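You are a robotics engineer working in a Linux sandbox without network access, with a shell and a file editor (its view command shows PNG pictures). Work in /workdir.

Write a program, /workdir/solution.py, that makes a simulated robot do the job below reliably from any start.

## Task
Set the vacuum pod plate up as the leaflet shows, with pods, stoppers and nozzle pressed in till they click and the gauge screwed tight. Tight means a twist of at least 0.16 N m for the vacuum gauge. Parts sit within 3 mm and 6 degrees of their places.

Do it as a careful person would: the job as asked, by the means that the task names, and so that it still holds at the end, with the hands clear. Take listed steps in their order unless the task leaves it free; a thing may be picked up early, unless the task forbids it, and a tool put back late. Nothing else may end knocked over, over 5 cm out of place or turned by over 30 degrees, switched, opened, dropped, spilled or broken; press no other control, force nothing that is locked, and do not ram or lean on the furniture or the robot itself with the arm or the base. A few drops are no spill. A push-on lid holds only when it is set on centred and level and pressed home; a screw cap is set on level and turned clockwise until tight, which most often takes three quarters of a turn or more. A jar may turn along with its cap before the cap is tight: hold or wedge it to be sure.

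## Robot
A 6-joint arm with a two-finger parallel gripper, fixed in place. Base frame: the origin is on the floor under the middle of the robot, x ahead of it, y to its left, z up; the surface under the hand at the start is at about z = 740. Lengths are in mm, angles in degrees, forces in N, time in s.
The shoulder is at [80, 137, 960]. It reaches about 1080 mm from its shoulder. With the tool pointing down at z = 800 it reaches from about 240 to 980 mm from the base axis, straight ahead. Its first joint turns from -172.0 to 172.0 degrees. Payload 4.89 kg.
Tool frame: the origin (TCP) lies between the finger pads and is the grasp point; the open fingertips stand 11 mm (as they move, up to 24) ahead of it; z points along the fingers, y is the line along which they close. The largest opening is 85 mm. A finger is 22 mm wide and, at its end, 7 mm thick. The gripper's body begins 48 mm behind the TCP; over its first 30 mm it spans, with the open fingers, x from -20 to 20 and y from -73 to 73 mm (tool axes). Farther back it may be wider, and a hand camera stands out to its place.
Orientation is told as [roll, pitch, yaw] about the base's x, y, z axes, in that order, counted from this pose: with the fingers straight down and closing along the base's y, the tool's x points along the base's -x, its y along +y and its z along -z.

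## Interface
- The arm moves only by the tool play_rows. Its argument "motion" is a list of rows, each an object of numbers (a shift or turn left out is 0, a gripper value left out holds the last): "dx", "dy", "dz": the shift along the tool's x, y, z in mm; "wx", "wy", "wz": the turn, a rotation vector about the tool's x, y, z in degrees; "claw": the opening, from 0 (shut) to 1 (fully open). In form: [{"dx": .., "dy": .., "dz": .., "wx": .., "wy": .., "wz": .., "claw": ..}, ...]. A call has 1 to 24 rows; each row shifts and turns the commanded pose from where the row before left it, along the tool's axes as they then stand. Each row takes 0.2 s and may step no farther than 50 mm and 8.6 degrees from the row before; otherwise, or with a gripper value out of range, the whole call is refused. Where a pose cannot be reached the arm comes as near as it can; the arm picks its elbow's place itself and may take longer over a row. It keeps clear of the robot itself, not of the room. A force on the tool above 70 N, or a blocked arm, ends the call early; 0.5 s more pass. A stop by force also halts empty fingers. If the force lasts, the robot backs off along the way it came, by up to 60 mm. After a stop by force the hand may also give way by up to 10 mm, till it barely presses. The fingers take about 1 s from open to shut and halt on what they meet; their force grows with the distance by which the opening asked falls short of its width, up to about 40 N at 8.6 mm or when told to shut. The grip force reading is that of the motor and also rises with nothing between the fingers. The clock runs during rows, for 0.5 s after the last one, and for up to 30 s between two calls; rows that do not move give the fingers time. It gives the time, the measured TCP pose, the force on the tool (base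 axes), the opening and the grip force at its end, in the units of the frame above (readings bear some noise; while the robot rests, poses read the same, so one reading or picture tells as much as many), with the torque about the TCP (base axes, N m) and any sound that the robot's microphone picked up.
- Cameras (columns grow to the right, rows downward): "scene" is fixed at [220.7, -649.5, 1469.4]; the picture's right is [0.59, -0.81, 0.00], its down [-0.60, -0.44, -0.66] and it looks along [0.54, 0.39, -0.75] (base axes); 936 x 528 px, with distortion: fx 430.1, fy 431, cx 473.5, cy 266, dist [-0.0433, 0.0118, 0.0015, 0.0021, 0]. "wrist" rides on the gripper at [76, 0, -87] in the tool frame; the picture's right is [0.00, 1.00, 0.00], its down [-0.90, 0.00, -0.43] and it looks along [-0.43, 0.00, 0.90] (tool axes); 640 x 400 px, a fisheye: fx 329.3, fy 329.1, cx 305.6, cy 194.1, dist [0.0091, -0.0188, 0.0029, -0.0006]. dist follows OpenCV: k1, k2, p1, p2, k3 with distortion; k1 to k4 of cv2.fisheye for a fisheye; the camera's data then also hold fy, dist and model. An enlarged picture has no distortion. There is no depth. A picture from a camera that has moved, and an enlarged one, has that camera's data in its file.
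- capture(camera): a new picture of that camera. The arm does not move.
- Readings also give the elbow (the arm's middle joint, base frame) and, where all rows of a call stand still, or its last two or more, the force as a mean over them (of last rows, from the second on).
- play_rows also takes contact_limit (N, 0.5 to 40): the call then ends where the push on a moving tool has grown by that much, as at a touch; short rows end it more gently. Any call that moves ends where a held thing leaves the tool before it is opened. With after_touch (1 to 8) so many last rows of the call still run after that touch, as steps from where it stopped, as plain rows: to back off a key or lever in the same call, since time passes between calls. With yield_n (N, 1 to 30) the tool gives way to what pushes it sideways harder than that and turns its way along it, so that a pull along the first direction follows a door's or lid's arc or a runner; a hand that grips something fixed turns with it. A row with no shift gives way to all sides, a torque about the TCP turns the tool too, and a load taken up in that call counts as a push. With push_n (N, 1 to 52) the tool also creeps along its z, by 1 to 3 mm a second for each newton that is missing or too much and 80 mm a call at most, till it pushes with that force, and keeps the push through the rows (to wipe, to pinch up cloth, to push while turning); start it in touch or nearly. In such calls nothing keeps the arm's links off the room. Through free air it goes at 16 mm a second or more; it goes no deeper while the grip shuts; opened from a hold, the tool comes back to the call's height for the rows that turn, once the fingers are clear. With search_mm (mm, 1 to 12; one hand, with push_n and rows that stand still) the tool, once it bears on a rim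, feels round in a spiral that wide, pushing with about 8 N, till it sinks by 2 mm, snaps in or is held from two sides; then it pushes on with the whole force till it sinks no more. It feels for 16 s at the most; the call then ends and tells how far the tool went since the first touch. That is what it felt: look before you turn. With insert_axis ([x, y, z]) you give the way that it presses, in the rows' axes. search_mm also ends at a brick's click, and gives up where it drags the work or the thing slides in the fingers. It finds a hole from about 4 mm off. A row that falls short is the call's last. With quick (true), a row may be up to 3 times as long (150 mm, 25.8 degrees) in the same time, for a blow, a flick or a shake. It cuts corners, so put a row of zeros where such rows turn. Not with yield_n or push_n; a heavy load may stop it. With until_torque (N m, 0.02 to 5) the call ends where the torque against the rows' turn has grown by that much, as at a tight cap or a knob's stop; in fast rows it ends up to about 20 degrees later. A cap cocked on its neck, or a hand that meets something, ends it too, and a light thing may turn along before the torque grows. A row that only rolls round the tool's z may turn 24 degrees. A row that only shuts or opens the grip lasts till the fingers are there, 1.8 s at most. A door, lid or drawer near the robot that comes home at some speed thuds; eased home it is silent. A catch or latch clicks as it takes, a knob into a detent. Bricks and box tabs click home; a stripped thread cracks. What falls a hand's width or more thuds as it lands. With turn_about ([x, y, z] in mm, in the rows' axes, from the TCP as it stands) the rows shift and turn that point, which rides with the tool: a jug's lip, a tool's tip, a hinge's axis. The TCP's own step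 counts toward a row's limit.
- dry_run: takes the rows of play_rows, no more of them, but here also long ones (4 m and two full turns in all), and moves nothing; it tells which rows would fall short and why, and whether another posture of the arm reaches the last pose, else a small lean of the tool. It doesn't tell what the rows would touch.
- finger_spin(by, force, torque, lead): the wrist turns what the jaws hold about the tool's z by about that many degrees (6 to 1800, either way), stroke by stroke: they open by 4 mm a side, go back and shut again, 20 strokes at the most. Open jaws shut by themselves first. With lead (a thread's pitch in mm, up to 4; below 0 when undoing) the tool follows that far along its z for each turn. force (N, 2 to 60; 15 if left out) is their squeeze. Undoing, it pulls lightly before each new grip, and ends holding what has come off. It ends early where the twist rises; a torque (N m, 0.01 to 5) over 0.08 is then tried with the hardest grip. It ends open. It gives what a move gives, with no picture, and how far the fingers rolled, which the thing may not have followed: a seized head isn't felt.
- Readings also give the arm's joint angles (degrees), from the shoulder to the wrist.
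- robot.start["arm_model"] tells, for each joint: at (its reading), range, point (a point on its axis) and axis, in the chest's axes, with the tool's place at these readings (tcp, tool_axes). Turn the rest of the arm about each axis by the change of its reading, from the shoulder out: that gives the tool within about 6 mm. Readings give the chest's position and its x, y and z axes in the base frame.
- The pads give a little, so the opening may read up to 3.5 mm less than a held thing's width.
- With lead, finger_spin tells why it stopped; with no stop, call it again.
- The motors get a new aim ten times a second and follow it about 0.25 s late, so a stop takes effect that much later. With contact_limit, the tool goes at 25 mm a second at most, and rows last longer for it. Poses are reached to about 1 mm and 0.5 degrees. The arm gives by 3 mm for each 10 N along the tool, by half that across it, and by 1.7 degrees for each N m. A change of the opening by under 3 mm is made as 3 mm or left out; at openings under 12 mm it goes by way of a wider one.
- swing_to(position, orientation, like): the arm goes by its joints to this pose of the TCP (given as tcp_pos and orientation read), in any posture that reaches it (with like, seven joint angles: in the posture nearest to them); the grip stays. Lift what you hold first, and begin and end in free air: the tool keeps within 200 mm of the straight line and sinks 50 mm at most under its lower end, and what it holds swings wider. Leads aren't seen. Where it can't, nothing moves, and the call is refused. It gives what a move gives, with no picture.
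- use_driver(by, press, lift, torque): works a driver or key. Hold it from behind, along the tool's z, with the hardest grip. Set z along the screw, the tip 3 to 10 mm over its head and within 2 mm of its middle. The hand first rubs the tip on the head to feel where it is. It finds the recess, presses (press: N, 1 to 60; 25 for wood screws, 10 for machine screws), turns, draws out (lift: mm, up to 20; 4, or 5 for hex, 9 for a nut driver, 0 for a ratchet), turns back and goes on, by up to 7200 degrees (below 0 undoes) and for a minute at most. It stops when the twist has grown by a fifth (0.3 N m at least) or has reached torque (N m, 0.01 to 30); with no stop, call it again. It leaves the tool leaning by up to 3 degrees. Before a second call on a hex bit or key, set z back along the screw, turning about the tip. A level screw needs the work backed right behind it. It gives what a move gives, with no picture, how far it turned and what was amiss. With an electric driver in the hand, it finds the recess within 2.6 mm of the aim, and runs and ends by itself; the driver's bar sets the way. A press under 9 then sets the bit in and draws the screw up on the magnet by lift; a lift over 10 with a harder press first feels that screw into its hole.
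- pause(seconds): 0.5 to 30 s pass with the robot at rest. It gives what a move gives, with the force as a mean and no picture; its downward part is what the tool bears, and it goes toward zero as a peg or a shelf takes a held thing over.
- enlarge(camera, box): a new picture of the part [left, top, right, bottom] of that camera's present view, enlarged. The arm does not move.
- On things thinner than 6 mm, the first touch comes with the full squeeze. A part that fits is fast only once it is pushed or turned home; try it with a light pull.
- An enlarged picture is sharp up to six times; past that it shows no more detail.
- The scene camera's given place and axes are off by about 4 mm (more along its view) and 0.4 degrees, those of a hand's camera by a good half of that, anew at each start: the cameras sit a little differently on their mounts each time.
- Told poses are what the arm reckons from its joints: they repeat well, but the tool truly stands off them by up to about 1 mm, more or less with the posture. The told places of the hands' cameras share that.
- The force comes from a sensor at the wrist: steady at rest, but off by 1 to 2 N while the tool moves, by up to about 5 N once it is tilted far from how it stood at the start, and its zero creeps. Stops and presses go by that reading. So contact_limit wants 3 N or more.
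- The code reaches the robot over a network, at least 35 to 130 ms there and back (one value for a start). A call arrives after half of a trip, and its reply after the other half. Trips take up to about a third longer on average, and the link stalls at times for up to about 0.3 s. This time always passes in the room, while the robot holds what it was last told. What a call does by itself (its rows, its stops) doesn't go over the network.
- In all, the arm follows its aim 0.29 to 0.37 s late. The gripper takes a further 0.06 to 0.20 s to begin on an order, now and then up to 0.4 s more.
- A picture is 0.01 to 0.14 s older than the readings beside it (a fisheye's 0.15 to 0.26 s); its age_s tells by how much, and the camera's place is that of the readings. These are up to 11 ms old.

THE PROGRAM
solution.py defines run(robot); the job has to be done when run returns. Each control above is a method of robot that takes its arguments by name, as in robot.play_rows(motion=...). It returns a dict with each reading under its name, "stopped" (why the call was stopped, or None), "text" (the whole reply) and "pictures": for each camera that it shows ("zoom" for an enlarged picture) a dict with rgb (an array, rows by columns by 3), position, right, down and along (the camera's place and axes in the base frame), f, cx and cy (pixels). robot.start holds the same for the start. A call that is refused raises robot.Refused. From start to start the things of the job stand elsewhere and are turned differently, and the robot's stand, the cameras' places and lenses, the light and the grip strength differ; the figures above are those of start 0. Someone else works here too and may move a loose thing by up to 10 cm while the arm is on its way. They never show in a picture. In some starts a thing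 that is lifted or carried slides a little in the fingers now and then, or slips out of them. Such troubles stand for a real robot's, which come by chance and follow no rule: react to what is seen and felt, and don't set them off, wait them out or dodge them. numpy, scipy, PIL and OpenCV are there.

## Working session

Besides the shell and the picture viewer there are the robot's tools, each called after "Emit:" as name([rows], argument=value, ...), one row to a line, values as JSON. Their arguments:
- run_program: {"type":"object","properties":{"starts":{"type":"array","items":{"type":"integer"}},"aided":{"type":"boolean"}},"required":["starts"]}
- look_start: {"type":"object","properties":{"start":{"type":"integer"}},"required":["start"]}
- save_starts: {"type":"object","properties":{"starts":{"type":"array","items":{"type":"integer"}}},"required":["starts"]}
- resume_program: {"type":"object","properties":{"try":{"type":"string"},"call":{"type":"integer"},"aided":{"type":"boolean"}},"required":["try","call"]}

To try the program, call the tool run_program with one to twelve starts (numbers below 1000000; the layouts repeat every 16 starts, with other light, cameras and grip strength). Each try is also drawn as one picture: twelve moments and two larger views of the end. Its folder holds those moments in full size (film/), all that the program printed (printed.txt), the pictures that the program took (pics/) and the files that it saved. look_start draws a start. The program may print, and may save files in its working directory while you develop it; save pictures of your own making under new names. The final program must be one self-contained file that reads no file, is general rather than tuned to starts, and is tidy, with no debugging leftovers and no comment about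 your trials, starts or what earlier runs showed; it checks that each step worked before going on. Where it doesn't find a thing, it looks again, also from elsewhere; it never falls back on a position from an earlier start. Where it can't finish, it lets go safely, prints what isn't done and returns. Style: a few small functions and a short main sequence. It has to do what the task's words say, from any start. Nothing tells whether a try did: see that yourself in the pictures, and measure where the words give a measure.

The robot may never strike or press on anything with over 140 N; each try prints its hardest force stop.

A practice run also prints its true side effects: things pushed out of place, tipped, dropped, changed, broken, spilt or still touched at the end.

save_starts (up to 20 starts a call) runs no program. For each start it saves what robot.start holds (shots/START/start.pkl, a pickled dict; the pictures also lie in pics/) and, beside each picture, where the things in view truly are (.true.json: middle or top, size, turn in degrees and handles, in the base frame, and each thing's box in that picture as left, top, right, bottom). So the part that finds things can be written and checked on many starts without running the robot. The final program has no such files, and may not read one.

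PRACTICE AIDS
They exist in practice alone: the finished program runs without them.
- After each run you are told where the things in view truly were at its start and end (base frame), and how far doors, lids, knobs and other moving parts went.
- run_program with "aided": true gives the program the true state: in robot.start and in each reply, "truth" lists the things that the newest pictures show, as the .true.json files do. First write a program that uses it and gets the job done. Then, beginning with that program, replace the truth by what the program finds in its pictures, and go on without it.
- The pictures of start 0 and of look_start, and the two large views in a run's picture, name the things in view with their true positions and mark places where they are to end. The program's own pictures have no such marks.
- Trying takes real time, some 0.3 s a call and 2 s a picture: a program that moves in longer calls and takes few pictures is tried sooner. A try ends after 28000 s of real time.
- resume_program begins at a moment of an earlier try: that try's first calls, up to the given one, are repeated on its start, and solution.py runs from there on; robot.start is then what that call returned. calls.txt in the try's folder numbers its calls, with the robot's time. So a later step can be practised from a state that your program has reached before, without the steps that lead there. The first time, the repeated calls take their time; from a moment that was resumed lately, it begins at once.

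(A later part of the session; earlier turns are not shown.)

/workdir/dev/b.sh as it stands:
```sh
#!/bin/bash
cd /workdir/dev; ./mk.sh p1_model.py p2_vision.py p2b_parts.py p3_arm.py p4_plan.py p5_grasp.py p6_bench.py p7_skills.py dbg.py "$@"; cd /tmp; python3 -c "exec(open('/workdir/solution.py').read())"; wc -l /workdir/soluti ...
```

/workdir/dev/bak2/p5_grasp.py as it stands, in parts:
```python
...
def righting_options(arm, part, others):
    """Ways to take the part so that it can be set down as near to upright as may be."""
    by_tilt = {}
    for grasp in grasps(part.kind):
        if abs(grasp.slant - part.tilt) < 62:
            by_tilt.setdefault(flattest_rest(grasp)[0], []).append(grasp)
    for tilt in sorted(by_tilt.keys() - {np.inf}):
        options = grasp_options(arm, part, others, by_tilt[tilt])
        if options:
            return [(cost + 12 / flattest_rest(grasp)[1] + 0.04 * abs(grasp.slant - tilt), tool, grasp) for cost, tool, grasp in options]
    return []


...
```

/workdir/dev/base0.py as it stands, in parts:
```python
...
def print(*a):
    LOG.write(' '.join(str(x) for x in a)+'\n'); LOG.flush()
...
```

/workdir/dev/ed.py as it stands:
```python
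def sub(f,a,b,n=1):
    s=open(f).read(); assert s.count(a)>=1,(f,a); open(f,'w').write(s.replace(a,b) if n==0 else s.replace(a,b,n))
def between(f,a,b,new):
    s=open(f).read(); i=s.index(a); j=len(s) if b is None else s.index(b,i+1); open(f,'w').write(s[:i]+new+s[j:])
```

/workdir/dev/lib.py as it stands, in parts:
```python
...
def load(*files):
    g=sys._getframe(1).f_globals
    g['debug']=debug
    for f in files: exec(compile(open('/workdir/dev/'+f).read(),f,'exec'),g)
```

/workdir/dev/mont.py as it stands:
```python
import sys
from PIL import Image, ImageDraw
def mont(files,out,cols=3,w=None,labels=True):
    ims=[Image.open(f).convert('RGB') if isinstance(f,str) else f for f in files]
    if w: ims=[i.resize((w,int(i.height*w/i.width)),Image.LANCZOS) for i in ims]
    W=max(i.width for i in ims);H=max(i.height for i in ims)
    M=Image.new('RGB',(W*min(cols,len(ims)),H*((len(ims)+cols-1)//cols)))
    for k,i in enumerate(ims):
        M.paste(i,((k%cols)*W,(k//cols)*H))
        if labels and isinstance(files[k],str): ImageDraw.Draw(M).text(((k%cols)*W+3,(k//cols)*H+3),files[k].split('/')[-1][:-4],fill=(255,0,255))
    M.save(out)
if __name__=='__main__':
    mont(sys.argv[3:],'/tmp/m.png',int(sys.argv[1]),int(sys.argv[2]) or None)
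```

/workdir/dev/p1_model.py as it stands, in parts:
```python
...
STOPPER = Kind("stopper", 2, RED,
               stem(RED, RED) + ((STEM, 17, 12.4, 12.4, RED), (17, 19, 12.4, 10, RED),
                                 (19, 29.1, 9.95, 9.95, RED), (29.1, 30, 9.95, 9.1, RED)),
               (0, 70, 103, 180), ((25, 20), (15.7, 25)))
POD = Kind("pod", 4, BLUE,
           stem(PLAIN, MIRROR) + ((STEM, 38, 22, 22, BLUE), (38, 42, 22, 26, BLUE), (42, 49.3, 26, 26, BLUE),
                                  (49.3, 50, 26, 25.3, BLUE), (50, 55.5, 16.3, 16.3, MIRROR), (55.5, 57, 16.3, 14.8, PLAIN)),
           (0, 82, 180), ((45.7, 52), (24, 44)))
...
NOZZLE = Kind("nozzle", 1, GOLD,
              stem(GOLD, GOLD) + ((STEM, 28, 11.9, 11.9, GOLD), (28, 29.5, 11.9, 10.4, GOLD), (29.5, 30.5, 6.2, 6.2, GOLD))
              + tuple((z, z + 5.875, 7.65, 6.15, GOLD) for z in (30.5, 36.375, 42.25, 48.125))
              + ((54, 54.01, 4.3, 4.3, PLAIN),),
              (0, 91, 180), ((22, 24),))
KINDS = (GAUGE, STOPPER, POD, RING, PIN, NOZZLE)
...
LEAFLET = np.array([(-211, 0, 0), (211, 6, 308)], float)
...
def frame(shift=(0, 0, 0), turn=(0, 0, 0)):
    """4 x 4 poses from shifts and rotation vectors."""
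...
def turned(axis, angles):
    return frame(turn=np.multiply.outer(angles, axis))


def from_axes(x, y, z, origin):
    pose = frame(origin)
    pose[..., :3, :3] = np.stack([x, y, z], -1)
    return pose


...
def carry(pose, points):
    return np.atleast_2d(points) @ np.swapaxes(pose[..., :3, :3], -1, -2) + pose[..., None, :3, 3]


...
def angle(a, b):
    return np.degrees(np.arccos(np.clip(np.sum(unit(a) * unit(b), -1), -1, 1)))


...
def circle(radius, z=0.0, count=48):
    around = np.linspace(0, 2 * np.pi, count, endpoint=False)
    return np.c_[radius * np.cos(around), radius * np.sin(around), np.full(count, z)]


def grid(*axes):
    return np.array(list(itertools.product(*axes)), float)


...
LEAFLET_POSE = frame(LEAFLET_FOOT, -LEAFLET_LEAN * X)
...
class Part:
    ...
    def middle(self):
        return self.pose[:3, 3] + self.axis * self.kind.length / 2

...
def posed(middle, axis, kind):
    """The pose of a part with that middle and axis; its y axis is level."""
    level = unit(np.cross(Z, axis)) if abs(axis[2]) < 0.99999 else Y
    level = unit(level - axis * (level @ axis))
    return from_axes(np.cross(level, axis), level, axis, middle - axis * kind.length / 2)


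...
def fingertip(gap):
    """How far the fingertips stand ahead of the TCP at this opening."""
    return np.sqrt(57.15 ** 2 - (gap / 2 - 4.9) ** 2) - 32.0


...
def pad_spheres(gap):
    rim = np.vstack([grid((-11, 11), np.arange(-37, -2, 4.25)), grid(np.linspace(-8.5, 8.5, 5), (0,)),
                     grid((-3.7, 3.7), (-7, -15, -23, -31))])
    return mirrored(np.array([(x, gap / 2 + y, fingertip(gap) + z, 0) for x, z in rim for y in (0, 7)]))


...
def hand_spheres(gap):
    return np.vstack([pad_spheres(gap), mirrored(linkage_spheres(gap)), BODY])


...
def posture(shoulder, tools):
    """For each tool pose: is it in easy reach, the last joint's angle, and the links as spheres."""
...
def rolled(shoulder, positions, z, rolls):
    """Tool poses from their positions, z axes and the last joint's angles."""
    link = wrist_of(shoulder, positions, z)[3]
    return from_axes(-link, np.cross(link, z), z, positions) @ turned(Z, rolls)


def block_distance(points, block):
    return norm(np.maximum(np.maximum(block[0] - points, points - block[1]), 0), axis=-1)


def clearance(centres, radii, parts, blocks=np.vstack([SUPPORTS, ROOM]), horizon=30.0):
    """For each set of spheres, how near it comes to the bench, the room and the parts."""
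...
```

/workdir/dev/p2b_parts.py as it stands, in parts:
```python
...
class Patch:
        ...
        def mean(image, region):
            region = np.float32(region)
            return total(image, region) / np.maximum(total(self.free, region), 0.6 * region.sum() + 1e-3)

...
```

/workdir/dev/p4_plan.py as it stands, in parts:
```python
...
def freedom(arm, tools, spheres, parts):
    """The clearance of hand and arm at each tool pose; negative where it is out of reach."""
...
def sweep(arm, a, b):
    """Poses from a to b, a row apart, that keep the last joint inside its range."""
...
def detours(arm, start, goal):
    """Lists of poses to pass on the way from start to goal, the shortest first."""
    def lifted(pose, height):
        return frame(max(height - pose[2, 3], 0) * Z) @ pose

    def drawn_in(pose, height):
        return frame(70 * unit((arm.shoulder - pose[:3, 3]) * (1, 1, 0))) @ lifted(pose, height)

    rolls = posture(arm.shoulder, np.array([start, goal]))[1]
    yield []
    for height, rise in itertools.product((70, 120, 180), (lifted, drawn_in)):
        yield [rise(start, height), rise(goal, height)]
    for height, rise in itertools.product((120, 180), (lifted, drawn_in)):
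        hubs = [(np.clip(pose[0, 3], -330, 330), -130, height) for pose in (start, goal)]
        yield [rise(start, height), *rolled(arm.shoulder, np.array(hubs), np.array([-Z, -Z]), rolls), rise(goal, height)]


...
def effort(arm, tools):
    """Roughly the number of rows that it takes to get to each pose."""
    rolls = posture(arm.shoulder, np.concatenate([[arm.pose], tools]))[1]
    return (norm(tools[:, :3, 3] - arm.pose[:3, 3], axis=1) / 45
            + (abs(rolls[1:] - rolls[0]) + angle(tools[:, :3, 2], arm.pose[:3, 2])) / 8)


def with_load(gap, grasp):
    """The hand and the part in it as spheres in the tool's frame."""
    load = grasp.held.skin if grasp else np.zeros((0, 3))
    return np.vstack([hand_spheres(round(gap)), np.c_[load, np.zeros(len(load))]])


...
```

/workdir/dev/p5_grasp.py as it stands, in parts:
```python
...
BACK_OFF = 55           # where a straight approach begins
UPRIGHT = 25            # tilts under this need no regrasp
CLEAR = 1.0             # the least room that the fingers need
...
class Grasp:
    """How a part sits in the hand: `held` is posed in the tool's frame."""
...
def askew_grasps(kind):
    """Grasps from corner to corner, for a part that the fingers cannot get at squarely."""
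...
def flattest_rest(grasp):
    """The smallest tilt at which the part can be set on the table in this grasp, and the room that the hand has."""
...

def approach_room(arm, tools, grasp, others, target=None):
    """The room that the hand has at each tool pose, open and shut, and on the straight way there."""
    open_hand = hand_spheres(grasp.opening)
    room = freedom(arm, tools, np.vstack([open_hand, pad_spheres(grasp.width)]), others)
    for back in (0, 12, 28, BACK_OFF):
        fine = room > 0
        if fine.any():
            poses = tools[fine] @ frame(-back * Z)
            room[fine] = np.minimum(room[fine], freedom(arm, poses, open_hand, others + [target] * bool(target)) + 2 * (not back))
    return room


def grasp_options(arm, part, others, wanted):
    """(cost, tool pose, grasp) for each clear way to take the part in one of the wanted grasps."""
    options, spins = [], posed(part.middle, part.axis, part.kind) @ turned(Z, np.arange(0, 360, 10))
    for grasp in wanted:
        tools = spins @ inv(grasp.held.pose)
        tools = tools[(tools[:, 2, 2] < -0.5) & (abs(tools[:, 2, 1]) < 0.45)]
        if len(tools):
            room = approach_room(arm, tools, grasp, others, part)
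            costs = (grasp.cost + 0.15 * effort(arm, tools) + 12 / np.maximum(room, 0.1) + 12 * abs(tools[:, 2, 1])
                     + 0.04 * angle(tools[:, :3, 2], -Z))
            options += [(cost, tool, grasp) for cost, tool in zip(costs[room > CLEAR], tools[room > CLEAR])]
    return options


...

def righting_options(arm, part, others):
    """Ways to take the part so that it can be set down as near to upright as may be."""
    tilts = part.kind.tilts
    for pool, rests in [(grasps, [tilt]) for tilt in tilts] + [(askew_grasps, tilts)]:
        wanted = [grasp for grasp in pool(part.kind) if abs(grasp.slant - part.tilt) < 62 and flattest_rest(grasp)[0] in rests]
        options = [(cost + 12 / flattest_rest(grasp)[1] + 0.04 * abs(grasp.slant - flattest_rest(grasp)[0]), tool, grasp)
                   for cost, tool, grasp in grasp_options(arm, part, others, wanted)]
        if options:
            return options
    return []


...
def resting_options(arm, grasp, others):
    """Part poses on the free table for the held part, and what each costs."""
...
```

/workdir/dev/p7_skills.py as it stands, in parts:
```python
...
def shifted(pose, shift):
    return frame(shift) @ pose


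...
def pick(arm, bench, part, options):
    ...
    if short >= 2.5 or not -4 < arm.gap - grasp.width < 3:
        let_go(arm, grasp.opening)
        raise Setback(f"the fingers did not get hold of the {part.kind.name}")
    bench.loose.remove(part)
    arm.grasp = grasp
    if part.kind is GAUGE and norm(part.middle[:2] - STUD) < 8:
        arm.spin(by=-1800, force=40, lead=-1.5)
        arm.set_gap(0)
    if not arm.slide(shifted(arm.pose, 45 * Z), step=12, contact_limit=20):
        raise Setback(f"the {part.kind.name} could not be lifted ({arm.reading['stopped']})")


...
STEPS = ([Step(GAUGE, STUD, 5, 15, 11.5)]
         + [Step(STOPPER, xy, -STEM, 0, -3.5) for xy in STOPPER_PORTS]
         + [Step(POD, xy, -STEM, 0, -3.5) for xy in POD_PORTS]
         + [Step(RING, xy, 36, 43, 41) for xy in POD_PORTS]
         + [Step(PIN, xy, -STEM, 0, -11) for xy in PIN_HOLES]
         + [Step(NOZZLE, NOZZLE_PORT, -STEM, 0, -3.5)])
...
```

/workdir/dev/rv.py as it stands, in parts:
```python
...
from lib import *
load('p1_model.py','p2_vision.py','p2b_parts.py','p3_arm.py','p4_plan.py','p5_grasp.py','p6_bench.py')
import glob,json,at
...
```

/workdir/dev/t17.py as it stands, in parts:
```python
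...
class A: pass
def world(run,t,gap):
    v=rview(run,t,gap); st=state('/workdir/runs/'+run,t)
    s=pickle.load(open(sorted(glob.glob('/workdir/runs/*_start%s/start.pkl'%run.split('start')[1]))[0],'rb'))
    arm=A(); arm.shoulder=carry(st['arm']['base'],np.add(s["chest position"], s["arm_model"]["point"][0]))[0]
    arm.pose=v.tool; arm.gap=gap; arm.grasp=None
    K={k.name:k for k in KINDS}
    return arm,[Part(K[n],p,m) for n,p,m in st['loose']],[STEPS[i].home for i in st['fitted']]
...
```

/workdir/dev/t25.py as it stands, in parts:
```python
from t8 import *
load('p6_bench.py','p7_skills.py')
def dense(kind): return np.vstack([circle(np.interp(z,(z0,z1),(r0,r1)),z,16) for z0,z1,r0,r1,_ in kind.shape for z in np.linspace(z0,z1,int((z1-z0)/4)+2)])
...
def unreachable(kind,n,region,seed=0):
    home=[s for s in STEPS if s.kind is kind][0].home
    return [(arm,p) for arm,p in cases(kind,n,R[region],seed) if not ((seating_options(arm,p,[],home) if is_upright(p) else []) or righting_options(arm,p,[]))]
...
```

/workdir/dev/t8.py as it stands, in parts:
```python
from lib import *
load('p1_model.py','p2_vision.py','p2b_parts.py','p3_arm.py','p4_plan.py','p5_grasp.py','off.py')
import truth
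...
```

```bash
cd /workdir/dev; cat > t22.py <<'E'
from t17 import *
arm,loose,fitted=world('018_start30',275.4,85)
p=[p for p in loose if p.kind is STOPPER][0]; others=[q for q in loose+fitted if q is not p]
spins = posed(p.middle, p.axis, p.kind) @ turned(Z, np.arange(0, 360, 10))
rows=[]
for g in askew_grasps(STOPPER):
    tools=spins@inv(g.held.pose)
    tools = tools[(tools[:, 2, 2] < -0.5) & (abs(tools[:, 2, 1]) < 0.45)]
    if not len(tools): continue
    easy,roll,links,radii=posture(arm.shoulder,tools)
    sp=np.vstack([hand_spheres(g.opening), pad_spheres(g.width)])
    c1=clearance(links,radii,others); P=carry(tools,sp[:,:3]); c2=clearance(P,sp[:,3],others)
    c3=(block_distance(carry(inv(LEAFLET_POSE), P), LEAFLET)-sp[:,3]).min(1); c4=(P[...,2]-sp[:,3]).min(1)+37
    ar=approach_room(arm,tools,g,others,p)
    for i in range(len(tools)):
        rows.append((round(g.slant),g.width,flattest_rest(g)[0],tools[i,:3,2].round(2),tools[i,:3,1].round(2),bool(easy[i]),*[float(x[i].round(1)) for x in (roll,c1,c2,c3,c4,ar)]))
print(len(rows), sum(r[5] for r in rows))
for r in sorted([r for r in rows if r[5]],key=lambda r:-min(r[7],r[8]))[:25]: print(r)
E
python3 t22.py
```

```text
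1744 781
(56, 33, inf, array([-0.32,  0.21, -0.92]), array([-0.59, -0.81,  0.02]), True, -91.7, 30.0, 1.3, 1.4, 1.3, 1.3)
(52, 33, inf, array([-0.5 ,  0.35, -0.79]), array([-0.59, -0.81,  0.02]), True, -96.9, 30.0, 0.1, 10.7, 0.1, 0.1)
(52, 33, inf, array([-0.5 ,  0.35, -0.79]), array([ 0.59,  0.81, -0.02]), True, 83.1, 30.0, 0.1, 10.6, 0.1, 0.1)
(52, 33, inf, array([-0.58,  0.38, -0.72]), array([-0.36, -0.91, -0.2 ]), True, -119.7, 30.0, 0.0, 22.3, -4.5, 0.0)
(52, 33, inf, array([-0.37,  0.31, -0.88]), array([-0.15, -0.95, -0.27]), True, -124.0, 30.0, 0.0, 20.1, -5.0, 0.0)
(52, 33, inf, array([-0.25,  0.28, -0.93]), array([-0.04, -0.96, -0.28]), True, -126.6, 30.0, 0.0, 7.9, -4.2, 0.0)
(52, 33, inf, array([-0.12,  0.26, -0.96]), array([ 0.07, -0.96, -0.27]), True, -129.5, 30.0, 0.0, 2.2, -2.7, 0.0)
(52, 33, inf, array([ 0.02,  0.25, -0.97]), array([ 0.18, -0.95, -0.24]), True, -133.0, 30.0, 0.0, 1.1, -1.8, 0.0)
(56, 33, inf, array([-0.37,  0.22, -0.9 ]), array([ 0.07, -0.96, -0.27]), True, -136.6, 30.0, 0.0, 18.0, -4.6, 0.0)
(56, 33, inf, array([-0.24,  0.2 , -0.95]), array([ 0.18, -0.95, -0.24]), True, -138.5, 30.0, 0.0, 6.3, -2.8, 0.0)
(56, 33, inf, array([-0.09,  0.18, -0.98]), array([ 0.28, -0.94, -0.2 ]), True, -141.0, 30.0, 0.0, 1.8, -0.6, 0.0)
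(56, 33, inf, array([-0.09,  0.18, -0.98]), array([ 0.28, -0.94, -0.2 ]), True, -140.9, 30.0, 0.0, 0.2, -3.0, 0.0)
(56, 33, inf, array([-0.56,  0.29, -0.78]), array([-0.66, -0.72,  0.21]), True, -88.8, 30.0, 0.0, 10.1, -4.1, 0.0)
(56, 33, inf, array([-0.44,  0.24, -0.86]), array([-0.63, -0.77,  0.11]), True, -90.0, 30.0, 0.0, 5.6, -1.5, 0.0)
(56, 33, inf, array([-0.44,  0.24, -0.86]), array([-0.63, -0.77,  0.11]), True, -89.9, 30.0, 0.0, 4.2, -3.6, 0.0)
(56, 33, inf, array([-0.32,  0.21, -0.92]), array([-0.59, -0.81,  0.02]), True, -91.7, 30.0, 0.0, 0.3, -1.0, 0.0)
(52, 33, inf, array([-0.39,  0.31, -0.87]), array([-0.53, -0.85, -0.07]), True, -99.1, 30.0, 0.0, 8.0, -0.7, 0.0)
(52, 33, inf, array([-0.27,  0.28, -0.92]), array([-0.45, -0.88, -0.14]), True, -101.6, 30.0, 0.0, 5.6, -1.6, 0.0)
(52, 33, inf, array([-0.5 ,  0.35, -0.79]), array([-0.59, -0.81,  0.02]), True, -96.7, 30.0, 0.0, 9.0, -1.9, 0.0)
(52, 33, inf, array([-0.39,  0.31, -0.87]), array([-0.53, -0.85, -0.07]), True, -99.0, 30.0, 0.0, 6.6, -2.8, 0.0)
(52, 33, inf, array([-0.27,  0.28, -0.92]), array([-0.45, -0.88, -0.14]), True, -101.6, 30.0, 0.0, 4.4, -3.9, 0.0)
(50, 33, inf, array([-0.48,  0.37, -0.8 ]), array([-0.45, -0.88, -0.14]), True, -108.3, 30.0, 0.0, 15.6, -2.8, 0.0)
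(50, 33, inf, array([-0.37,  0.33, -0.87]), array([-0.36, -0.91, -0.2 ]), True, -110.8, 30.0, 0.0, 14.1, -3.5, 0.0)
(50, 33, inf, array([-0.25,  0.31, -0.92]), array([-0.26, -0.94, -0.24]), True, -113.7, 30.0, 0.0, 6.8, -3.7, 0.0)
(50, 33, inf, array([-0.48,  0.37, -0.8 ]), array([-0.45, -0.88, -0.14]), True, -108.1, 30.0, 0.0, 13.9, -4.8, 0.0)
```

```bash
cd /workdir/dev; cp bak2/p5_grasp.py p5_grasp.py; python3 - <<'E'
from ed import *
sub('p5_grasp.py','''def righting_options(''','''def askew_options(arm, part, others):
    """Ways to take a lying part from corner to corner, with level jaws that reach down to what it lies on."""
    kind, pose, options = part.kind, posed(part.middle, part.axis, part.kind), []
    slices = [circle(*rim) for z0, z1, r0, r1, _ in kind.shape for rim in np.linspace((r0, z0), (r1, z1), 12)]
    surface, (leans, asides) = carry(pose, np.vstack(slices)), grid(np.arange(-50, 51, 10), np.arange(-9, 10, 3)).T
    for jaws in frame(part.middle) @ turned(Z, np.arange(0, 360, 15)):
        x, y, _ = carry(inv(jaws), surface).T
        met = surface[abs(x) < 11][np.argsort(y[abs(x) < 11])[[0, -1]]]
        width = round((met[1] - met[0]) @ jaws[:3, 1])
        if width > 70 or angle(met[1] - met[0], jaws[:3, 1]) > 25:
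            continue
        lift = surface[:, 2].min() + 2 + 11 * np.sin(np.radians(abs(leans)))
        tips = from_axes(*jaws[:3, :3].T, met.mean(0) * (1, 1, 0)) @ frame(np.c_[asides, 0 * lift, lift]) @ turned(Y, 180 + leans)
        on_pads = carry(inv(tips), met)
        depth = np.minimum(11 - abs(on_pads[..., 0]), -on_pads[..., 2]).min(1)
        tools = tips @ frame(-fingertip(width) * Z)
        room = approach_room(arm, tools, Grasp(part, width, 0), others, part)
        costs = 0.15 * effort(arm, tools) + 12 / np.maximum(room, 0.1) + 30 / np.maximum(depth, 0.1)
        options += [(costs[i], tools[i], Grasp(Part(kind, inv(tools[i]) @ pose), width, 0))
                    for i in np.flatnonzero((room > CLEAR) & (depth > 2))]
    return options


def righting_options(''')
sub('p5_grasp.py','''for cost, tool, grasp in options]
    return []''','''for cost, tool, grasp in options]
    return askew_options(arm, part, others)''')
E
cat > t22.py <<'E'
from t17 import *
arm,loose,fitted=world('018_start30',275.4,85)
p=[p for p in loose if p.kind is STOPPER][0]; others=[q for q in loose+fitted if q is not p]
t0=time.time(); o=righting_options(arm,p,others); print(len(o),time.time()-t0)
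for c,t,g in sorted(o,key=lambda x:x[0])[:10]: print(round(c,1),t[:3,2],t[:3,1],g.width,round(g.slant),g.cost,flattest_rest(g),angle(g.held.axis,Y).round(),approach_room(arm,t[None],g,others,p))
E
python3 t22.py
cat > t26.py <<'E'
from t25 import *
K={k.name:k for k in KINDS}
def mk(sh):
    arm=A(); arm.shoulder=sh; arm.pose=rolled(arm.shoulder,np.array([0,-100,150.]),-Z,0.); arm.gap=85; arm.grasp=None; return arm
for f in sys.argv[1:]:
    for (region,name),L in pickle.load(open('/tmp/bad_%s.pkl'%f,'rb')).items():
        r=[]
        for sh,pose in L:
            p=Part(K[name],pose); o=askew_options(mk(sh),p,[])
            r.append('(%d,%d t%d: %d c%.0f %s)'%(*p.middle[:2],p.tilt,len(o),min([x[0] for x in o],default=0),flattest_rest(min(o,key=lambda x:x[0])[2])[0] if o else ''))
        if r: print(region,name,*r,flush=True)
E
python3 t26.py right left strip all farright
```

```text
8 1.0267243385314941
17.5 [-0.66  0.38 -0.64] [0.5  0.87 0.  ] 33 54 0 (70, np.float64(2.0002602281607977)) 144.0 [1.37]
19.0 [-0.54  0.54 -0.64] [0.71 0.71 0.  ] 32 43 0 (70, np.float64(2.2519311332378322)) 132.0 [1.37]
19.9 [-0.56  0.32 -0.77] [0.5  0.87 0.  ] 33 54 0 (70, np.float64(1.7693260971020237)) 144.0 [1.06]
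22.3 [-0.66  0.38 -0.64] [0.5  0.87 0.  ] 33 54 0 (70, np.float64(1.906055092522628)) 144.0 [1.37]
23.2 [-0.56  0.32 -0.77] [0.5  0.87 0.  ] 33 54 0 (70, np.float64(1.6751209614638398)) 144.0 [1.06]
23.2 [-0.56  0.32 -0.77] [-0.5  -0.87  0.  ] 33 54 0 (70, np.float64(1.7693260971020237)) 36.0 [1.06]
26.6 [-0.56  0.32 -0.77] [-0.5  -0.87  0.  ] 33 54 0 (70, np.float64(1.675120961463847)) 36.0 [1.06]
27.8 [-0.45  0.45 -0.77] [0.71 0.71 0.  ] 32 45 0 (70, np.float64(1.9247417486057898)) 132.0 [1.06]
right stopper (228,219 t103: 13 c13 103)
right nozzle (258,262 t91: 0 c0 ) (233,253 t91: 0 c0 ) (250,238 t91: 8 c15 91) (223,240 t91: 0 c0 ) (238,256 t91: 5 c14 91)
right pod (224,248 t0: 0 c0 ) (240,234 t82: 2 c16 82) (228,267 t180: 0 c0 )
right gauge (228,219 t91: 0 c0 ) (243,182 t52: 6 c14 53)
right ring (258,262 t0: 0 c0 ) (250,224 t0: 0 c0 ) (255,267 t0: 0 c0 ) (240,253 t0: 0 c0 )
right pin (258,262 t89: 0 c0 ) (280,154 t89: 0 c0 ) (250,224 t89: 0 c0 ) (285,157 t89: 0 c0 ) (255,267 t89: 0 c0 ) (240,253 t89: 0 c0 ) (234,255 t89: 0 c0 ) (243,235 t89: 0 c0 )
left stopper (-231,222 t103: 29 c12 103) (-230,202 t103: 114 c11 103) (-239,260 t70: 45 c12 70) (-238,225 t70: 14 c12 70) (-276,171 t70: 186 c11 70)
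left nozzle (-225,267 t91: 0 c0 ) (-230,202 t91: 2 c21 91) (-230,266 t91: 15 c13 91) (-239,260 t91: 17 c14 91) (-233,247 t91: 10 c15 91)
left pod (-233,177 t82: 0 c0 )
left ring (-244,235 t0: 0 c0 ) (-245,261 t0: 0 c0 )
left pin (-229,193 t89: 0 c0 ) (-230,181 t89: 0 c0 ) (-279,253 t89: 0 c0 ) (-233,247 t89: 0 c0 )
strip stopper (-150,143 t70: 113 c10 70) (-64,129 t70: 42 c11 70) (24,122 t70: 17 c11 70) (-9,131 t70: 50 c11 70) (-19,129 t103: 28 c11 103)
strip nozzle (127,141 t91: 21 c10 91) (129,130 t91: 39 c10 91) (-47,131 t91: 30 c12 91) (110,125 t91: 15 c11 91) (-29,129 t91: 8 c12 91) (196,123 t91: 50 c13 91)
strip gauge (109,135 t52: 59 c9 53)
strip pin (-75,134 t89: 0 c0 ) (0,131 t89: 0 c0 ) (103,135 t89: 0 c0 ) (110,125 t89: 0 c0 ) (-73,119 t89: 0 c0 ) (112,134 t89: 0 c0 ) (-28,131 t89: 0 c0 ) (190,115 t89: 0 c0 ) (-9,122 t89: 0 c0 ) (126,120 t89: 0 c0 ) (158,132 t89: 0 c0 ) (83,125 t89: 0 c0 ) (-138,121 t89: 0 c0 )
all stopper (-75,131 t103: 45 c9 103)
all nozzle (-75,131 t91: 19 c11 91)
farright stopper (515,232 t180: 0 c0 ) (494,253 t70: 23 c12 70) (462,259 t103: 83 c11 103)
farright pod (515,232 t0: 0 c0 )
farright gauge (515,232 t180: 0 c0 )
farright ring (477,266 t0: 0 c0 ) (415,270 t0: 0 c0 ) (488,211 t0: 0 c0 ) (503,196 t0: 0 c0 ) (387,223 t0: 0 c0 ) (470,192 t0: 0 c0 ) (504,147 t0: 0 c0 ) (512,132 t0: 0 c0 ) (510,152 t0: 0 c0 ) (407,269 t0: 0 c0 ) (424,213 t0: 0 c0 ) (510,185 t0: 0 c0 ) (402,276 t0: 0 c0 ) (352,259 t0: 0 c0 ) (492,251 t0: 0 c0 ) (502,242 t0: 0 c0 )
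farright pin (477,266 t89: 0 c0 ) (494,270 t89: 0 c0 ) (387,223 t89: 0 c0 ) (512,132 t89: 0 c0 ) (510,152 t89: 0 c0 ) (402,276 t89: 0 c0 ) (502,242 t89: 0 c0 )
```

```bash
cd /workdir/dev; cat dbg.py; cat > r.py <<'E'
RESUME=("018_start30", 87)
STEPS_ALL = STEPS
_co = carry_out
def carry_out(arm, bench, step):
    if step.kind is STOPPER: _co(arm, bench, step)
E
./b.sh r.py
```

```text
import pickle, time
np.set_printoptions(suppress=True, precision=2, linewidth=200)
_LOG = open("log.txt", "w")
_T = [0.0]
def debug(*a):
    _LOG.write("%6.1f " % _T[0] + " ".join(str(x) for x in a) + "\n"); _LOG.flush()
_note = Arm.note
def _note2(self, reading):
    _T[0] = reading["time_s"]
    return _note(self, reading)
Arm.note = _note2

_N = [0]
def keep(name, view, part=None):
    im = np.clip(view.rgb * 125, 0, 255).astype(np.uint8).copy()
    im[cv2.morphologyEx(view.free, cv2.MORPH_GRADIENT, np.ones((2, 2))) > 0] = (0, 200, 255)
    if part is not None:
        pts, n, seen, dist = find_edges(part, view, 1.5)
        if len(pts) >= 10:
            for a, b, dd in zip(view.pixels(carry(part.pose, pts)), seen, dist):
                cv2.circle(im, np.int32(a * 16), 20, (0, 255, 0) if dd > .5 and norm(a - b) / view.scale(part.middle) < .5 else (255, 0, 255), -1, cv2.LINE_AA, 4)
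    _N[0] += 1
    cv2.imwrite("k%03d_%s_%d.jpg" % (_N[0], name, _T[0]), im[..., ::-1])

def brief(p):
    return "%s(%.0f,%.0f,%.0f t%.0f a%.0f m%.2f v%d)" % (p.kind.name, *p.middle, p.tilt, np.degrees(np.arctan2(p.axis[1], p.axis[0])) * (p.tilt > 8), p.match, len(p.views))

class TimeUp(BaseException): pass
class Counted:
    def __init__(self, robot): self._r = robot; self.start = robot.start; self.Refused = robot.Refused; self.n = 0
    def __getattr__(self, name):
        def call(**k):
            if _T[0] > _CAP[0]: raise TimeUp
            self.n += 1
            return getattr(self._r, name)(**k)
        return call
_CAP = [2200]
RESUME = None
def dump(arm, bench):
    flat = lambda p: (p.kind.name, p.pose, p.match)
    start = dict(arm.robot.start); start["pictures"] = {k: {**v, "rgb": v["rgb"][..., :1] * 0} for k, v in start["pictures"].items()}
    if not _S: pickle.dump(start, open("start.pkl", "wb")); _S.append(1)
    pickle.dump(dict(arm={k: getattr(arm, k) for k in ("base", "mount", "told_mount", "grey")}, loose=[flat(p) for p in bench.loose],
                     fitted=[STEPS.index(s) for s in bench.fitted]), open("state_%d.pkl" % arm.robot.n, "wb"))
    debug("  call", arm.robot.n)
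_S = []
def resumed(robot):
    robot = Counted(robot)
    if not RESUME: return Arm(robot), Bench()
    now = robot.start
    robot.start = pickle.load(open("/workdir/runs/%s/start.pkl" % RESUME[0], "rb"))
    arm, bench = Arm(robot), Bench()
    st = pickle.load(open("/workdir/runs/%s/state_%d.pkl" % RESUME, "rb"))
    for k, v in st["arm"].items(): setattr(arm, k, v)
    arm.play([STILL]); robot.n += RESUME[1]; _CAP[0] = _T[0] + 900
    bench.loose = [Part(next(k for k in KINDS if k.name == n), p, m) for n, p, m in st["loose"]]
    bench.fitted = {STEPS[i]: STEPS[i].home for i in st["fitted"]}
    return arm, bench
_run = run
def run(robot):
    try: _run(robot)
    except TimeUp: print("TIME UP")
    import resource; debug("RSS", resource.getrusage(resource.RUSAGE_SELF).ru_maxrss // 1024)
1716 /workdir/solution.py
```

Emit:
resume_program(try="018_start30", call=87)

```text
start 30: the program ran to its end; ended at 390 s after 72 calls; force stops 0; side effects: none; picture: runs/020_start30/film.png
truly, at the start (base frame, mm): seal ring middle [512.0, -507.0, 751.0], turned -173.0 degrees; seal ring middle [521.0, -400.0, 754.0], turned -56.0 degrees; seal ring middle [640.0, -350.0, 754.0], turned -90.0 degrees; seal ring middle [697.0, -489.0, 754.0], turned -25.0 degrees; stop pin middle [615.0, 250.0, 788.0], turned -90.0 degrees; stop pin middle [615.0, 190.0, 788.0], turned -90.0 degrees; stop pin middle [615.0, 130.0, 788.0], turned -90.0 degrees; vacuum pod middle [551.0, 231.0, 777.0], turned -13.0 degrees; vacuum pod middle [778.0, 389.0, 768.0], turned 80.0 degrees; vacuum pod middle [527.0, 141.0, 777.0], turned -143.0 degrees; vacuum pod middle [775.0, 150.0, 781.0], turned -90.0 degrees; port stopper middle [894.0, -352.0, 752.0],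 turned 96.0 degrees; port stopper middle [775.0, -410.0, 768.0], turned -90.0 degrees; hose nozzle middle [597.0, -489.0, 761.0], turned 90.0 degrees; vacuum gauge middle [710.0, -395.0, 765.0], turned -90.0 degrees; pod plate middle [670.0, -110.0, 770.0], turned -90.0 degrees
truly, at the end (base frame, mm): seal ring middle [512.0, -507.0, 751.0], turned -173.0 degrees; seal ring middle [521.0, -400.0, 754.0], turned -56.0 degrees; seal ring middle [640.0, -350.0, 754.0], turned -90.0 degrees; seal ring middle [697.0, -489.0, 754.0], turned -25.0 degrees; stop pin middle [615.0, 250.0, 788.0], turned -90.0 degrees; stop pin middle [615.0, 190.0, 788.0], turned -90.0 degrees; stop pin middle [615.0, 130.0, 788.0], turned -90.0 degrees; vacuum pod middle [551.0, 231.0, 777.0], turned -13.0 degrees; vacuum pod middle [778.0, 389.0, 768.0], turned 80.0 degrees; vacuum pod middle [527.0, 141.0, 777.0], turned -143.0 degrees; vacuum pod middle [775.0, 150.0, 781.0], turned -90.0 degrees; port stopper middle [609.0, -175.0, 779.0], turned -170.0 degrees; port stopper middle [694.0, -176.0, 779.0], turned -78.0 degrees; hose nozzle middle [591.0, -489.0, 761.0], turned 179.0 degrees; vacuum gauge middle [606.0, -238.0, 798.0], turned -75.0 degrees; pod plate middle [669.0, -110.0, 770.0], turned -90.0 degrees
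not done: pod at (-95, 25)
not done: pod at (-15, 25)
not done: pod at (-95, -60)
not done: pod at (-15, -60)
not done: ring at (-95, 25)
not done: ring at (-15, 25)
not done: ring at (-95, -60)
not done: ring at (-15, -60)
not done: pin at (-95, 90)
not done: pin at (-15, 90)
not done: pin at (-143, -18)
not done: nozzle at (128, 60)
```

```bash
cd /workdir; cut -c1-220 runs/020_start30/log.txt | tail -n +3; cd dev; python3 mont.py 4 400 ../runs/020_start30/k00[1-8]*.jpg
```

```text
 270.9 STEP stopper (65, -60) 0
 270.9   call 88
 273.2 observed stopper(240,227,-29 t68 a-92 m0.90 v2)
 276.1 observed stopper(241,226,-27 t68 a-93 m0.88 v2)
 280.8 pick stopper(241,226,-27 t68 a-93 m0.87 v2) slant 56 33 cost 15.4 tool [-0.66  0.38 -0.64] y [0.5  0.87 0.  ]
 281.6   check 0.89 [ 0.16 -0.61 -0.18] 0.9 1.0
 286.7   grip -0.1 32.8 32.1 [-1.1, 0.9, 1.0]
 289.1   in hand 0.7 1 edge 0.93 0.93 [-0.63 -0.37 -0.31] [-1.23  0.64 -1.  ] gap 32.8
 289.1 SETBACK there is no clear way
 289.1 STEP stopper (65, -60) 1
 301.8 recover pull_clear 32.5 31.7
 306.1 recover set_down 32.5 31.4
 306.1   in hand 0.73 1 edge 0.92 0.92 [ 0.06 -0.01 -0.05] [-0.04  0.05 -0.08] gap 32.5
 309.7   in hand 0.78 1 edge 0.92 0.92 [-0.    0.   -0.03] [-0.02  0.03 -0.04] gap 32.5
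 313.0   set down [ 160.33 -230.64  -26.56] 70 dz -1.5 stopped in row 6: the force on the tool  [-0.7, 1.1, 1.1]
 315.6   call 110
 317.5 observed
 321.5 observed stopper(160,-230,-29 t67 a-79 m0.91 v2)
 326.4 observed stopper(161,-230,-26 t69 a-80 m0.85 v2)
 332.6 pick stopper(161,-230,-26 t69 a-80 m0.85 v2) slant 10 20 cost 10.9 tool [-0.15  0.84 -0.52] y [0.98 0.17 0.  ]
 333.7   check 0.94 [-0.18 -0.32 -0.14] 0.6 1.0
 339.0   grip -0.8 19.6 31.8 [-0.7, 1.9, 0.8]
 341.4   in hand 0.84 1 edge 0.95 0.95 [-0.15 -0.08 -0.98] [ 0.09  0.56 -0.02] gap 19.6
 345.1   in hand 0.7 1 edge 0.93 0.93 [ 0.25  0.03 -0.44] [ 0.01 -0.03 -0.  ] gap 19.6
 348.2   set down [ 159.95 -264.98  -22.7 ] 0 dz -0.7 stopped in row 6: the force on the tool  [0.5, 0.3, 0.3]
 352.4 observed stopper(162,-266,-29 t2 a-0 m0.82 v2)
 355.4 observed stopper(160,-264,-23 t2 a-0 m0.81 v2)
 358.8 pick stopper(160,-264,-23 t2 a-0 m0.80 v2) slant 0 20 cost 5.3 tool [-0.01  0.03 -1.  ] y [0.54 0.84 0.02]
 359.6   check 0.83 [-0.05 -0.41 -0.47] 0.9 1.0
 364.9   grip -0.0 19.6 31.5 [-0.3, -0.2, 1.0]
 369.6   holes [-0.7  -0.01  0.  ] [-0.8 -0.2]w1.00 [-0.3  0.6]w0.12 [-0.9  0.2]w0.37 [ 0.1 -0.3]w0.06
 369.6   in hand 0.67 1 edge 0.98 0.98 [ 0.2  -0.08  0.1 ] [ 0.44 -1.08  0.  ] gap 19.6
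 375.1   lowered -12.9 [ 0.42 -0.17  1.05] [-0.3, 0.0, 1.2] stopped in row 9: the force on the tool 
 376.9   push 0.4 [-4.8, 2.5, 22.1] 
 378.8   push 1.4 [-8.0, 5.0, 27.2] snap
 387.0   checked stopper 0.88 [-0.    0.09  0.04] 2.5
 389.1 final []
 390.4 RSS 259
```

View /tmp/m.png

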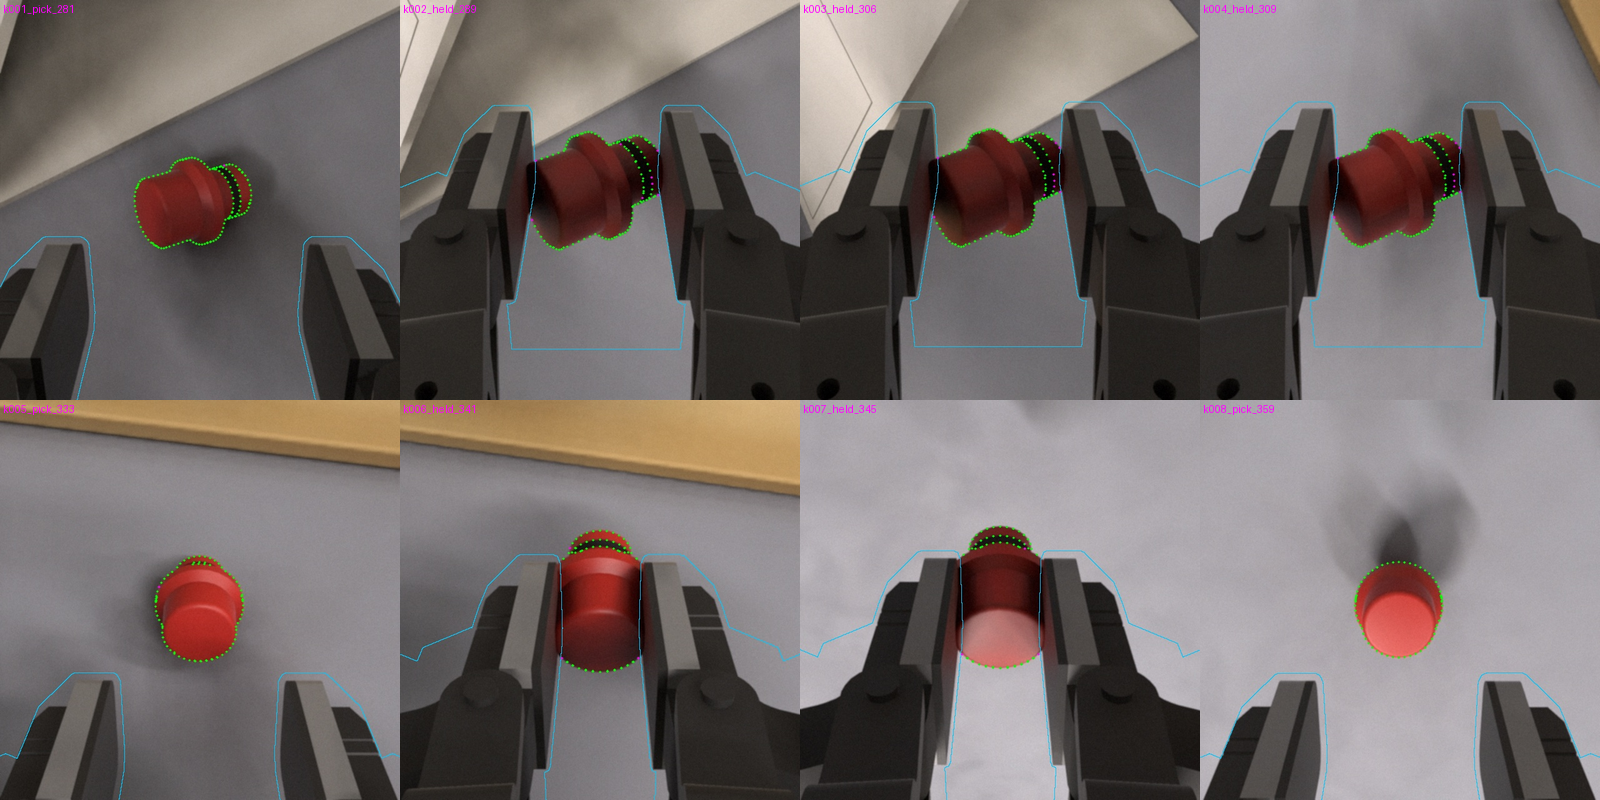

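```bash
cd /workdir/dev; cat > t27.py <<'E'
from t17 import *
arm,loose,fitted=world('020_start30',289.1,32.8)
others=[q for q in loose+fitted if not (q.kind is STOPPER and q.middle[1]>200)]
p=[q for q in loose if q.kind is STOPPER and q.middle[1]>200][0]
g=Grasp(Part(STOPPER,inv(arm.pose)@shifted(p.pose,45*Z)),33,0); arm.grasp=g
sp=with_load(arm.gap,g)
places,costs=resting_options(arm,g,others); goals=shifted(places@inv(g.held.pose),30*Z)
print(flattest_rest(g),np.sort(costs)[:30].round(1), freedom(arm,arm.pose[None],sp,others), posture(arm.shoulder,arm.pose[None])[:2])
for i in np.argsort(costs)[:2]:
    goal=goals[i]; start=arm.pose; print(goal[:3,3],goal[:3,2],posture(arm.shoulder,goal[None])[1])
    ends = freedom(arm, np.array([start, goal]), sp, others)
    for stops in detours(arm, start, goal):
        stops = [start, *stops, goal]
        poses = np.concatenate([sweep(arm, a, b) for a, b in zip(stops, stops[1:]) if b is goal or abs(a - b).max() > 1e-3])
        away = [norm(poses[:, :3, 3] - end[:3, 3], axis=1) for end in (start, goal)]
        needed = np.minimum(15, np.minimum(ends[0] - 2 + 0.1 * away[0], ends[1] - 2 + 0.1 * away[1]))
        fr=freedom(arm, poses, sp, others); k=np.argmin(fr-needed); print('  ',len(poses),k,poses[k,:3,3].round(),fr[k].round(1),needed[k].round(1))
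E
python3 t27.py; cat > t28.py <<'E'
from t25 import *
tot={}
for slab in (6,150):
  LEAFLET[1,1]=slab
  for region in ('right','left'):
    for kind in (STOPPER,NOZZLE,POD):
        bad=unreachable(kind,40,region)
        print(slab,region,kind.name,len(bad),*['(%d,%d t%d)'%(*p.middle[:2],p.tilt) for a,p in bad[:8]],flush=True)
E
OMP_NUM_THREADS=1 python3 t28.py
```

```text
(70, np.float64(1.094018258143933)) [17.1 17.1 17.7 17.7 17.7 17.9 17.9 18.3 18.3 18.3 18.4 18.4 18.4 18.5 18.5 18.6 18.6 18.8 18.8 18.9 18.9 18.9 18.9 19.  19.  19.1 19.1 19.1 19.1 19.2] [8.5] (array([ True]), array([68.99]))
[ 124.86 -233.2    19.44] [-0.64  0.21 -0.74] [26.91]
   11 6 [170. -68.  24.] -0.6 15.0
   14 0 [248. 221.  70.] 4.7 10.3
   15 7 [148. -89.  70.] 6.2 15.0
   16 0 [248. 221.  76.] 5.7 10.9
   17 0 [239. 199.  61.] 9.5 10.2
   19 3 [248. 221. 180.] -99.0 15.0
   19 0 [241. 205.  69.] 8.8 10.6
   27 0 [248. 221.  76.] 5.7 10.9
   28 0 [239. 199.  61.] 9.5 10.2
   30 3 [248. 221. 180.] -99.0 15.0
   30 0 [241. 205.  69.] 8.8 10.6
[ 164.86 -233.2    19.44] [-0.64  0.21 -0.74] [25.24]
   11 7 [ 188. -109.   23.] 11.7 15.0
   14 0 [248. 221.  70.] 4.7 10.3
   15 6 [176. -46.  70.] 10.4 15.0
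   16 0 [248. 221.  76.] 5.7 10.9
   17 0 [239. 199.  61.] 9.5 10.2
   19 3 [248. 221. 180.] -99.0 15.0
   19 0 [241. 205.  69.] 8.8 10.6
   27 0 [248. 221.  76.] 5.7 10.9
   27 0 [239. 199.  61.] 9.5 10.2
   30 3 [248. 221. 180.] -99.0 15.0
   29 0 [241. 205.  69.] 8.8 10.6
6 right stopper 0
6 right nozzle 3 (258,262 t91) (233,253 t91) (223,240 t91)
6 right pod 2 (224,248 t0) (228,267 t180)
6 left stopper 0
6 left nozzle 1 (-225,267 t91)
6 left pod 1 (-233,177 t82)
150 right stopper 3 (227,249 t0) (228,219 t103) (235,263 t70)
150 right nozzle 6 (258,262 t91) (233,253 t91) (223,240 t91) (230,184 t91) (240,253 t91) (231,230 t91)
150 right pod 0
150 left stopper 0
150 left nozzle 4 (-259,262 t91) (-244,235 t91) (-244,171 t91) (-245,160 t91)
150 left pod 0
```

```bash
cd /workdir/dev; python3 - <<'E'
from ed import *
between('p5_grasp.py','def approach_room(','def grasp_options(','''def approach_room(arm, tools, grasp, others, target=None):
    """The room that the hand has at each tool pose, open and shut, on the straight way there and on the way up."""
    open_hand, all_parts = hand_spheres(grasp.opening), others + [target] * bool(target)
    room = freedom(arm, tools, np.vstack([open_hand, pad_spheres(grasp.width)]), others)
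    for back, up in ((0, 0), (12, 0), (28, 0), (BACK_OFF, 0), (0, LIFT / 2), (0, LIFT)):
        fine = room > 0
        if fine.any():
            poses = frame(up * Z) @ tools[fine] @ frame(-back * Z)
            room[fine] = np.minimum(room[fine], freedom(arm, poses, open_hand, others if up else all_parts) + 2 * (not back))
    return room


''')
sub('p5_grasp.py','''UPRIGHT = 25 ''','''LIFT = 45               # how far a part is lifted straight up
UPRIGHT = 25 ''')
sub('p7_skills.py','shifted(arm.pose, 45 * Z), step=12','shifted(arm.pose, LIFT * Z), step=12')
sub('p4_plan.py','''    rolls = posture(arm.shoulder, np.array([start, goal]))[1]
    yield []
    for height, rise in itertools.product((70, 120, 180), (lifted, drawn_in)):''','''    def backed(pose, height):
        return pose @ frame(max(height - pose[2, 3], 0) / pose[2, 2] * Z)

    rolls = posture(arm.shoulder, np.array([start, goal]))[1]
    yield []
    for height, rise in itertools.product((70, 120, 180), (lifted, drawn_in, backed)):''')
E
python3 t27.py | head -14; python3 t22.py; sed -i 's/for slab in (6,150)/for slab in (6,)/' t28.py; OMP_NUM_THREADS=1 python3 t28.py; python3 t8.py 0 | grep -c NONE
```

```text
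(70, np.float64(1.094018258143933)) [17.1 17.1 17.7 17.7 17.7 17.9 17.9 18.3 18.3 18.3 18.4 18.4 18.4 18.5 18.5 18.6 18.6 18.8 18.8 18.9 18.9 18.9 18.9 19.  19.  19.1 19.1 19.1 19.1 19.2] [8.5] (array([ True]), array([68.99]))
[ 124.86 -233.2    19.44] [-0.64  0.21 -0.74] [26.91]
   11 6 [170. -68.  24.] -0.6 15.0
   14 0 [248. 221.  70.] 4.7 10.3
   15 7 [148. -89.  70.] 6.2 15.0
   15 0 [267. 209.  51.] 24.2 9.4
   16 0 [248. 221.  76.] 5.7 10.9
   17 0 [239. 199.  61.] 9.5 10.2
   18 2 [316. 182.  98.] -99.0 15.0
   19 3 [248. 221. 180.] -99.0 15.0
   19 0 [241. 205.  69.] 8.8 10.6
   21 2 [324. 177. 106.] -99.0 15.0
   27 0 [248. 221.  76.] 5.7 10.9
   28 0 [239. 199.  61.] 9.5 10.2
8 1.0594441890716553
17.5 [-0.66  0.38 -0.64] [0.5  0.87 0.  ] 33 54 0 (70, np.float64(2.0002602281607977)) 144.0 [1.37]
19.0 [-0.54  0.54 -0.64] [0.71 0.71 0.  ] 32 43 0 (70, np.float64(2.2519311332378322)) 132.0 [1.37]
19.9 [-0.56  0.32 -0.77] [0.5  0.87 0.  ] 33 54 0 (70, np.float64(1.7693260971020237)) 144.0 [1.06]
22.3 [-0.66  0.38 -0.64] [0.5  0.87 0.  ] 33 54 0 (70, np.float64(1.906055092522628)) 144.0 [1.37]
23.2 [-0.56  0.32 -0.77] [0.5  0.87 0.  ] 33 54 0 (70, np.float64(1.6751209614638398)) 144.0 [1.06]
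23.2 [-0.56  0.32 -0.77] [-0.5  -0.87  0.  ] 33 54 0 (70, np.float64(1.7693260971020237)) 36.0 [1.06]
26.6 [-0.56  0.32 -0.77] [-0.5  -0.87  0.  ] 33 54 0 (70, np.float64(1.675120961463847)) 36.0 [1.06]
27.8 [-0.45  0.45 -0.77] [0.71 0.71 0.  ] 32 45 0 (70, np.float64(1.9247417486057898)) 132.0 [1.06]
6 right stopper 0
6 right nozzle 3 (258,262 t91) (233,253 t91) (223,240 t91)
6 right pod 3 (224,248 t0) (240,234 t82) (228,267 t180)
6 left stopper 0
6 left nozzle 2 (-259,262 t91) (-225,267 t91)
6 left pod 1 (-233,177 t82)
0
```

```bash
cd /workdir/runs; grep -H "SETBACK\|RSS\|RIVAL\|leaning\|recover\|missing" 018*/log.txt | grep -v start30 | cut -c1-230; for d in 018*; do echo $d $(grep -c felt $d/log.txt) $(grep -c "set down" $d/log.txt); done
```

```text
018_start20/log.txt: 114.9 missing []
018_start20/log.txt: 129.6 SETBACK the gauge has moved
018_start20/log.txt: 989.0 RIVAL nozzle(160,-263,-11 t5 a-0 m0.66 v2) nozzle(160,-265,-11 t1 a-0 m0.77 v2)
018_start20/log.txt:1030.3 RSS 287
018_start26/log.txt:  94.0 missing []
018_start26/log.txt: 726.1 RIVAL ring(405,-15,-27 t18 a-4 m0.65 v2) ring(405,-15,-27 t18 a-2 m0.68 v2)
018_start26/log.txt: 946.5 RIVAL nozzle(163,-228,-11 t7 a-0 m0.62 v2) nozzle(160,-230,-12 t0 a0 m0.76 v2)
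018_start26/log.txt: 988.7 RSS 282
018_start27/log.txt: 131.3 missing []
018_start27/log.txt: 478.1 SETBACK the fingers did not get hold of the pod
018_start27/log.txt: 959.7 SETBACK the arm stopped on its way (stopped in row 6: the held thing left the tool; the commanded pose is now the measured one)
018_start27/log.txt:1247.2 RIVAL nozzle(159,-263,-10 t6 a-0 m0.61 v2) nozzle(160,-265,-11 t0 a-0 m0.75 v2)
018_start27/log.txt:1286.1 RSS 292
018_start28/log.txt: 112.0 missing []
018_start28/log.txt: 361.8 SETBACK the arm stopped on its way (stopped in row 6: the held thing left the tool; the commanded pose is now the measured one)
018_start28/log.txt: 380.3 leaning? gauge(-147,2,-12 t8 a120 m0.21 v2)
018_start28/log.txt: 675.1 SETBACK the pod could not be lifted (stopped in row 3: the held thing left the tool; the commanded pose is now the measured one)
018_start28/log.txt:1174.1 RSS 291
018_start31/log.txt:  88.0 missing []
018_start31/log.txt: 914.1 RSS 291
018_start33/log.txt:  94.3 leaning? pod(-231,-112,-0 t4 a-0 m0.62 v2)
018_start33/log.txt: 103.7 missing []
018_start33/log.txt: 856.1 RSS 284
018_start35/log.txt:  78.1 leaning? pin(129,-58,29 t173 a-97 m0.51 v2)
018_start35/log.txt:  78.1 missing []
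018_start35/log.txt: 611.1 SETBACK the ring could not be lifted (stopped in row 4: the held thing left the tool; the commanded pose is now the measured one)
018_start35/log.txt: 803.7 SETBACK the arm stopped on its way (stopped in row 4: the held thing left the tool; the commanded pose is now the measured one)
018_start35/log.txt: 870.3 RIVAL pin(-158,-227,-6 t5 a0 m0.22 v2) pin(-144,-216,-28 t95 a42 m0.82 v2)
018_start35/log.txt:1001.4 RIVAL nozzle(115,-264,-12 t9 a-17 m0.59 v2) nozzle(119,-265,-12 t0 a-0 m0.79 v2)
018_start35/log.txt:1041.2 RSS 282
018_start45/log.txt: 102.8 missing []
018_start45/log.txt: 253.1 SETBACK the stopper could not be lifted (stopped in row 4: the held thing left the tool; the commanded pose is now the measured one)
018_start45/log.txt: 987.2 RIVAL nozzle(158,-264,-10 t7 a-0 m0.58 v2) nozzle(155,-265,-10 t0 a-0 m0.75 v2)
018_start45/log.txt:1026.3 RSS 286
018_start20 0 6
018_start26 2 6
018_start27 2 11
018_start28 1 7
018_start30 4 3
018_start31 2 4
018_start33 1 2
018_start35 2 6
018_start45 0 6
```

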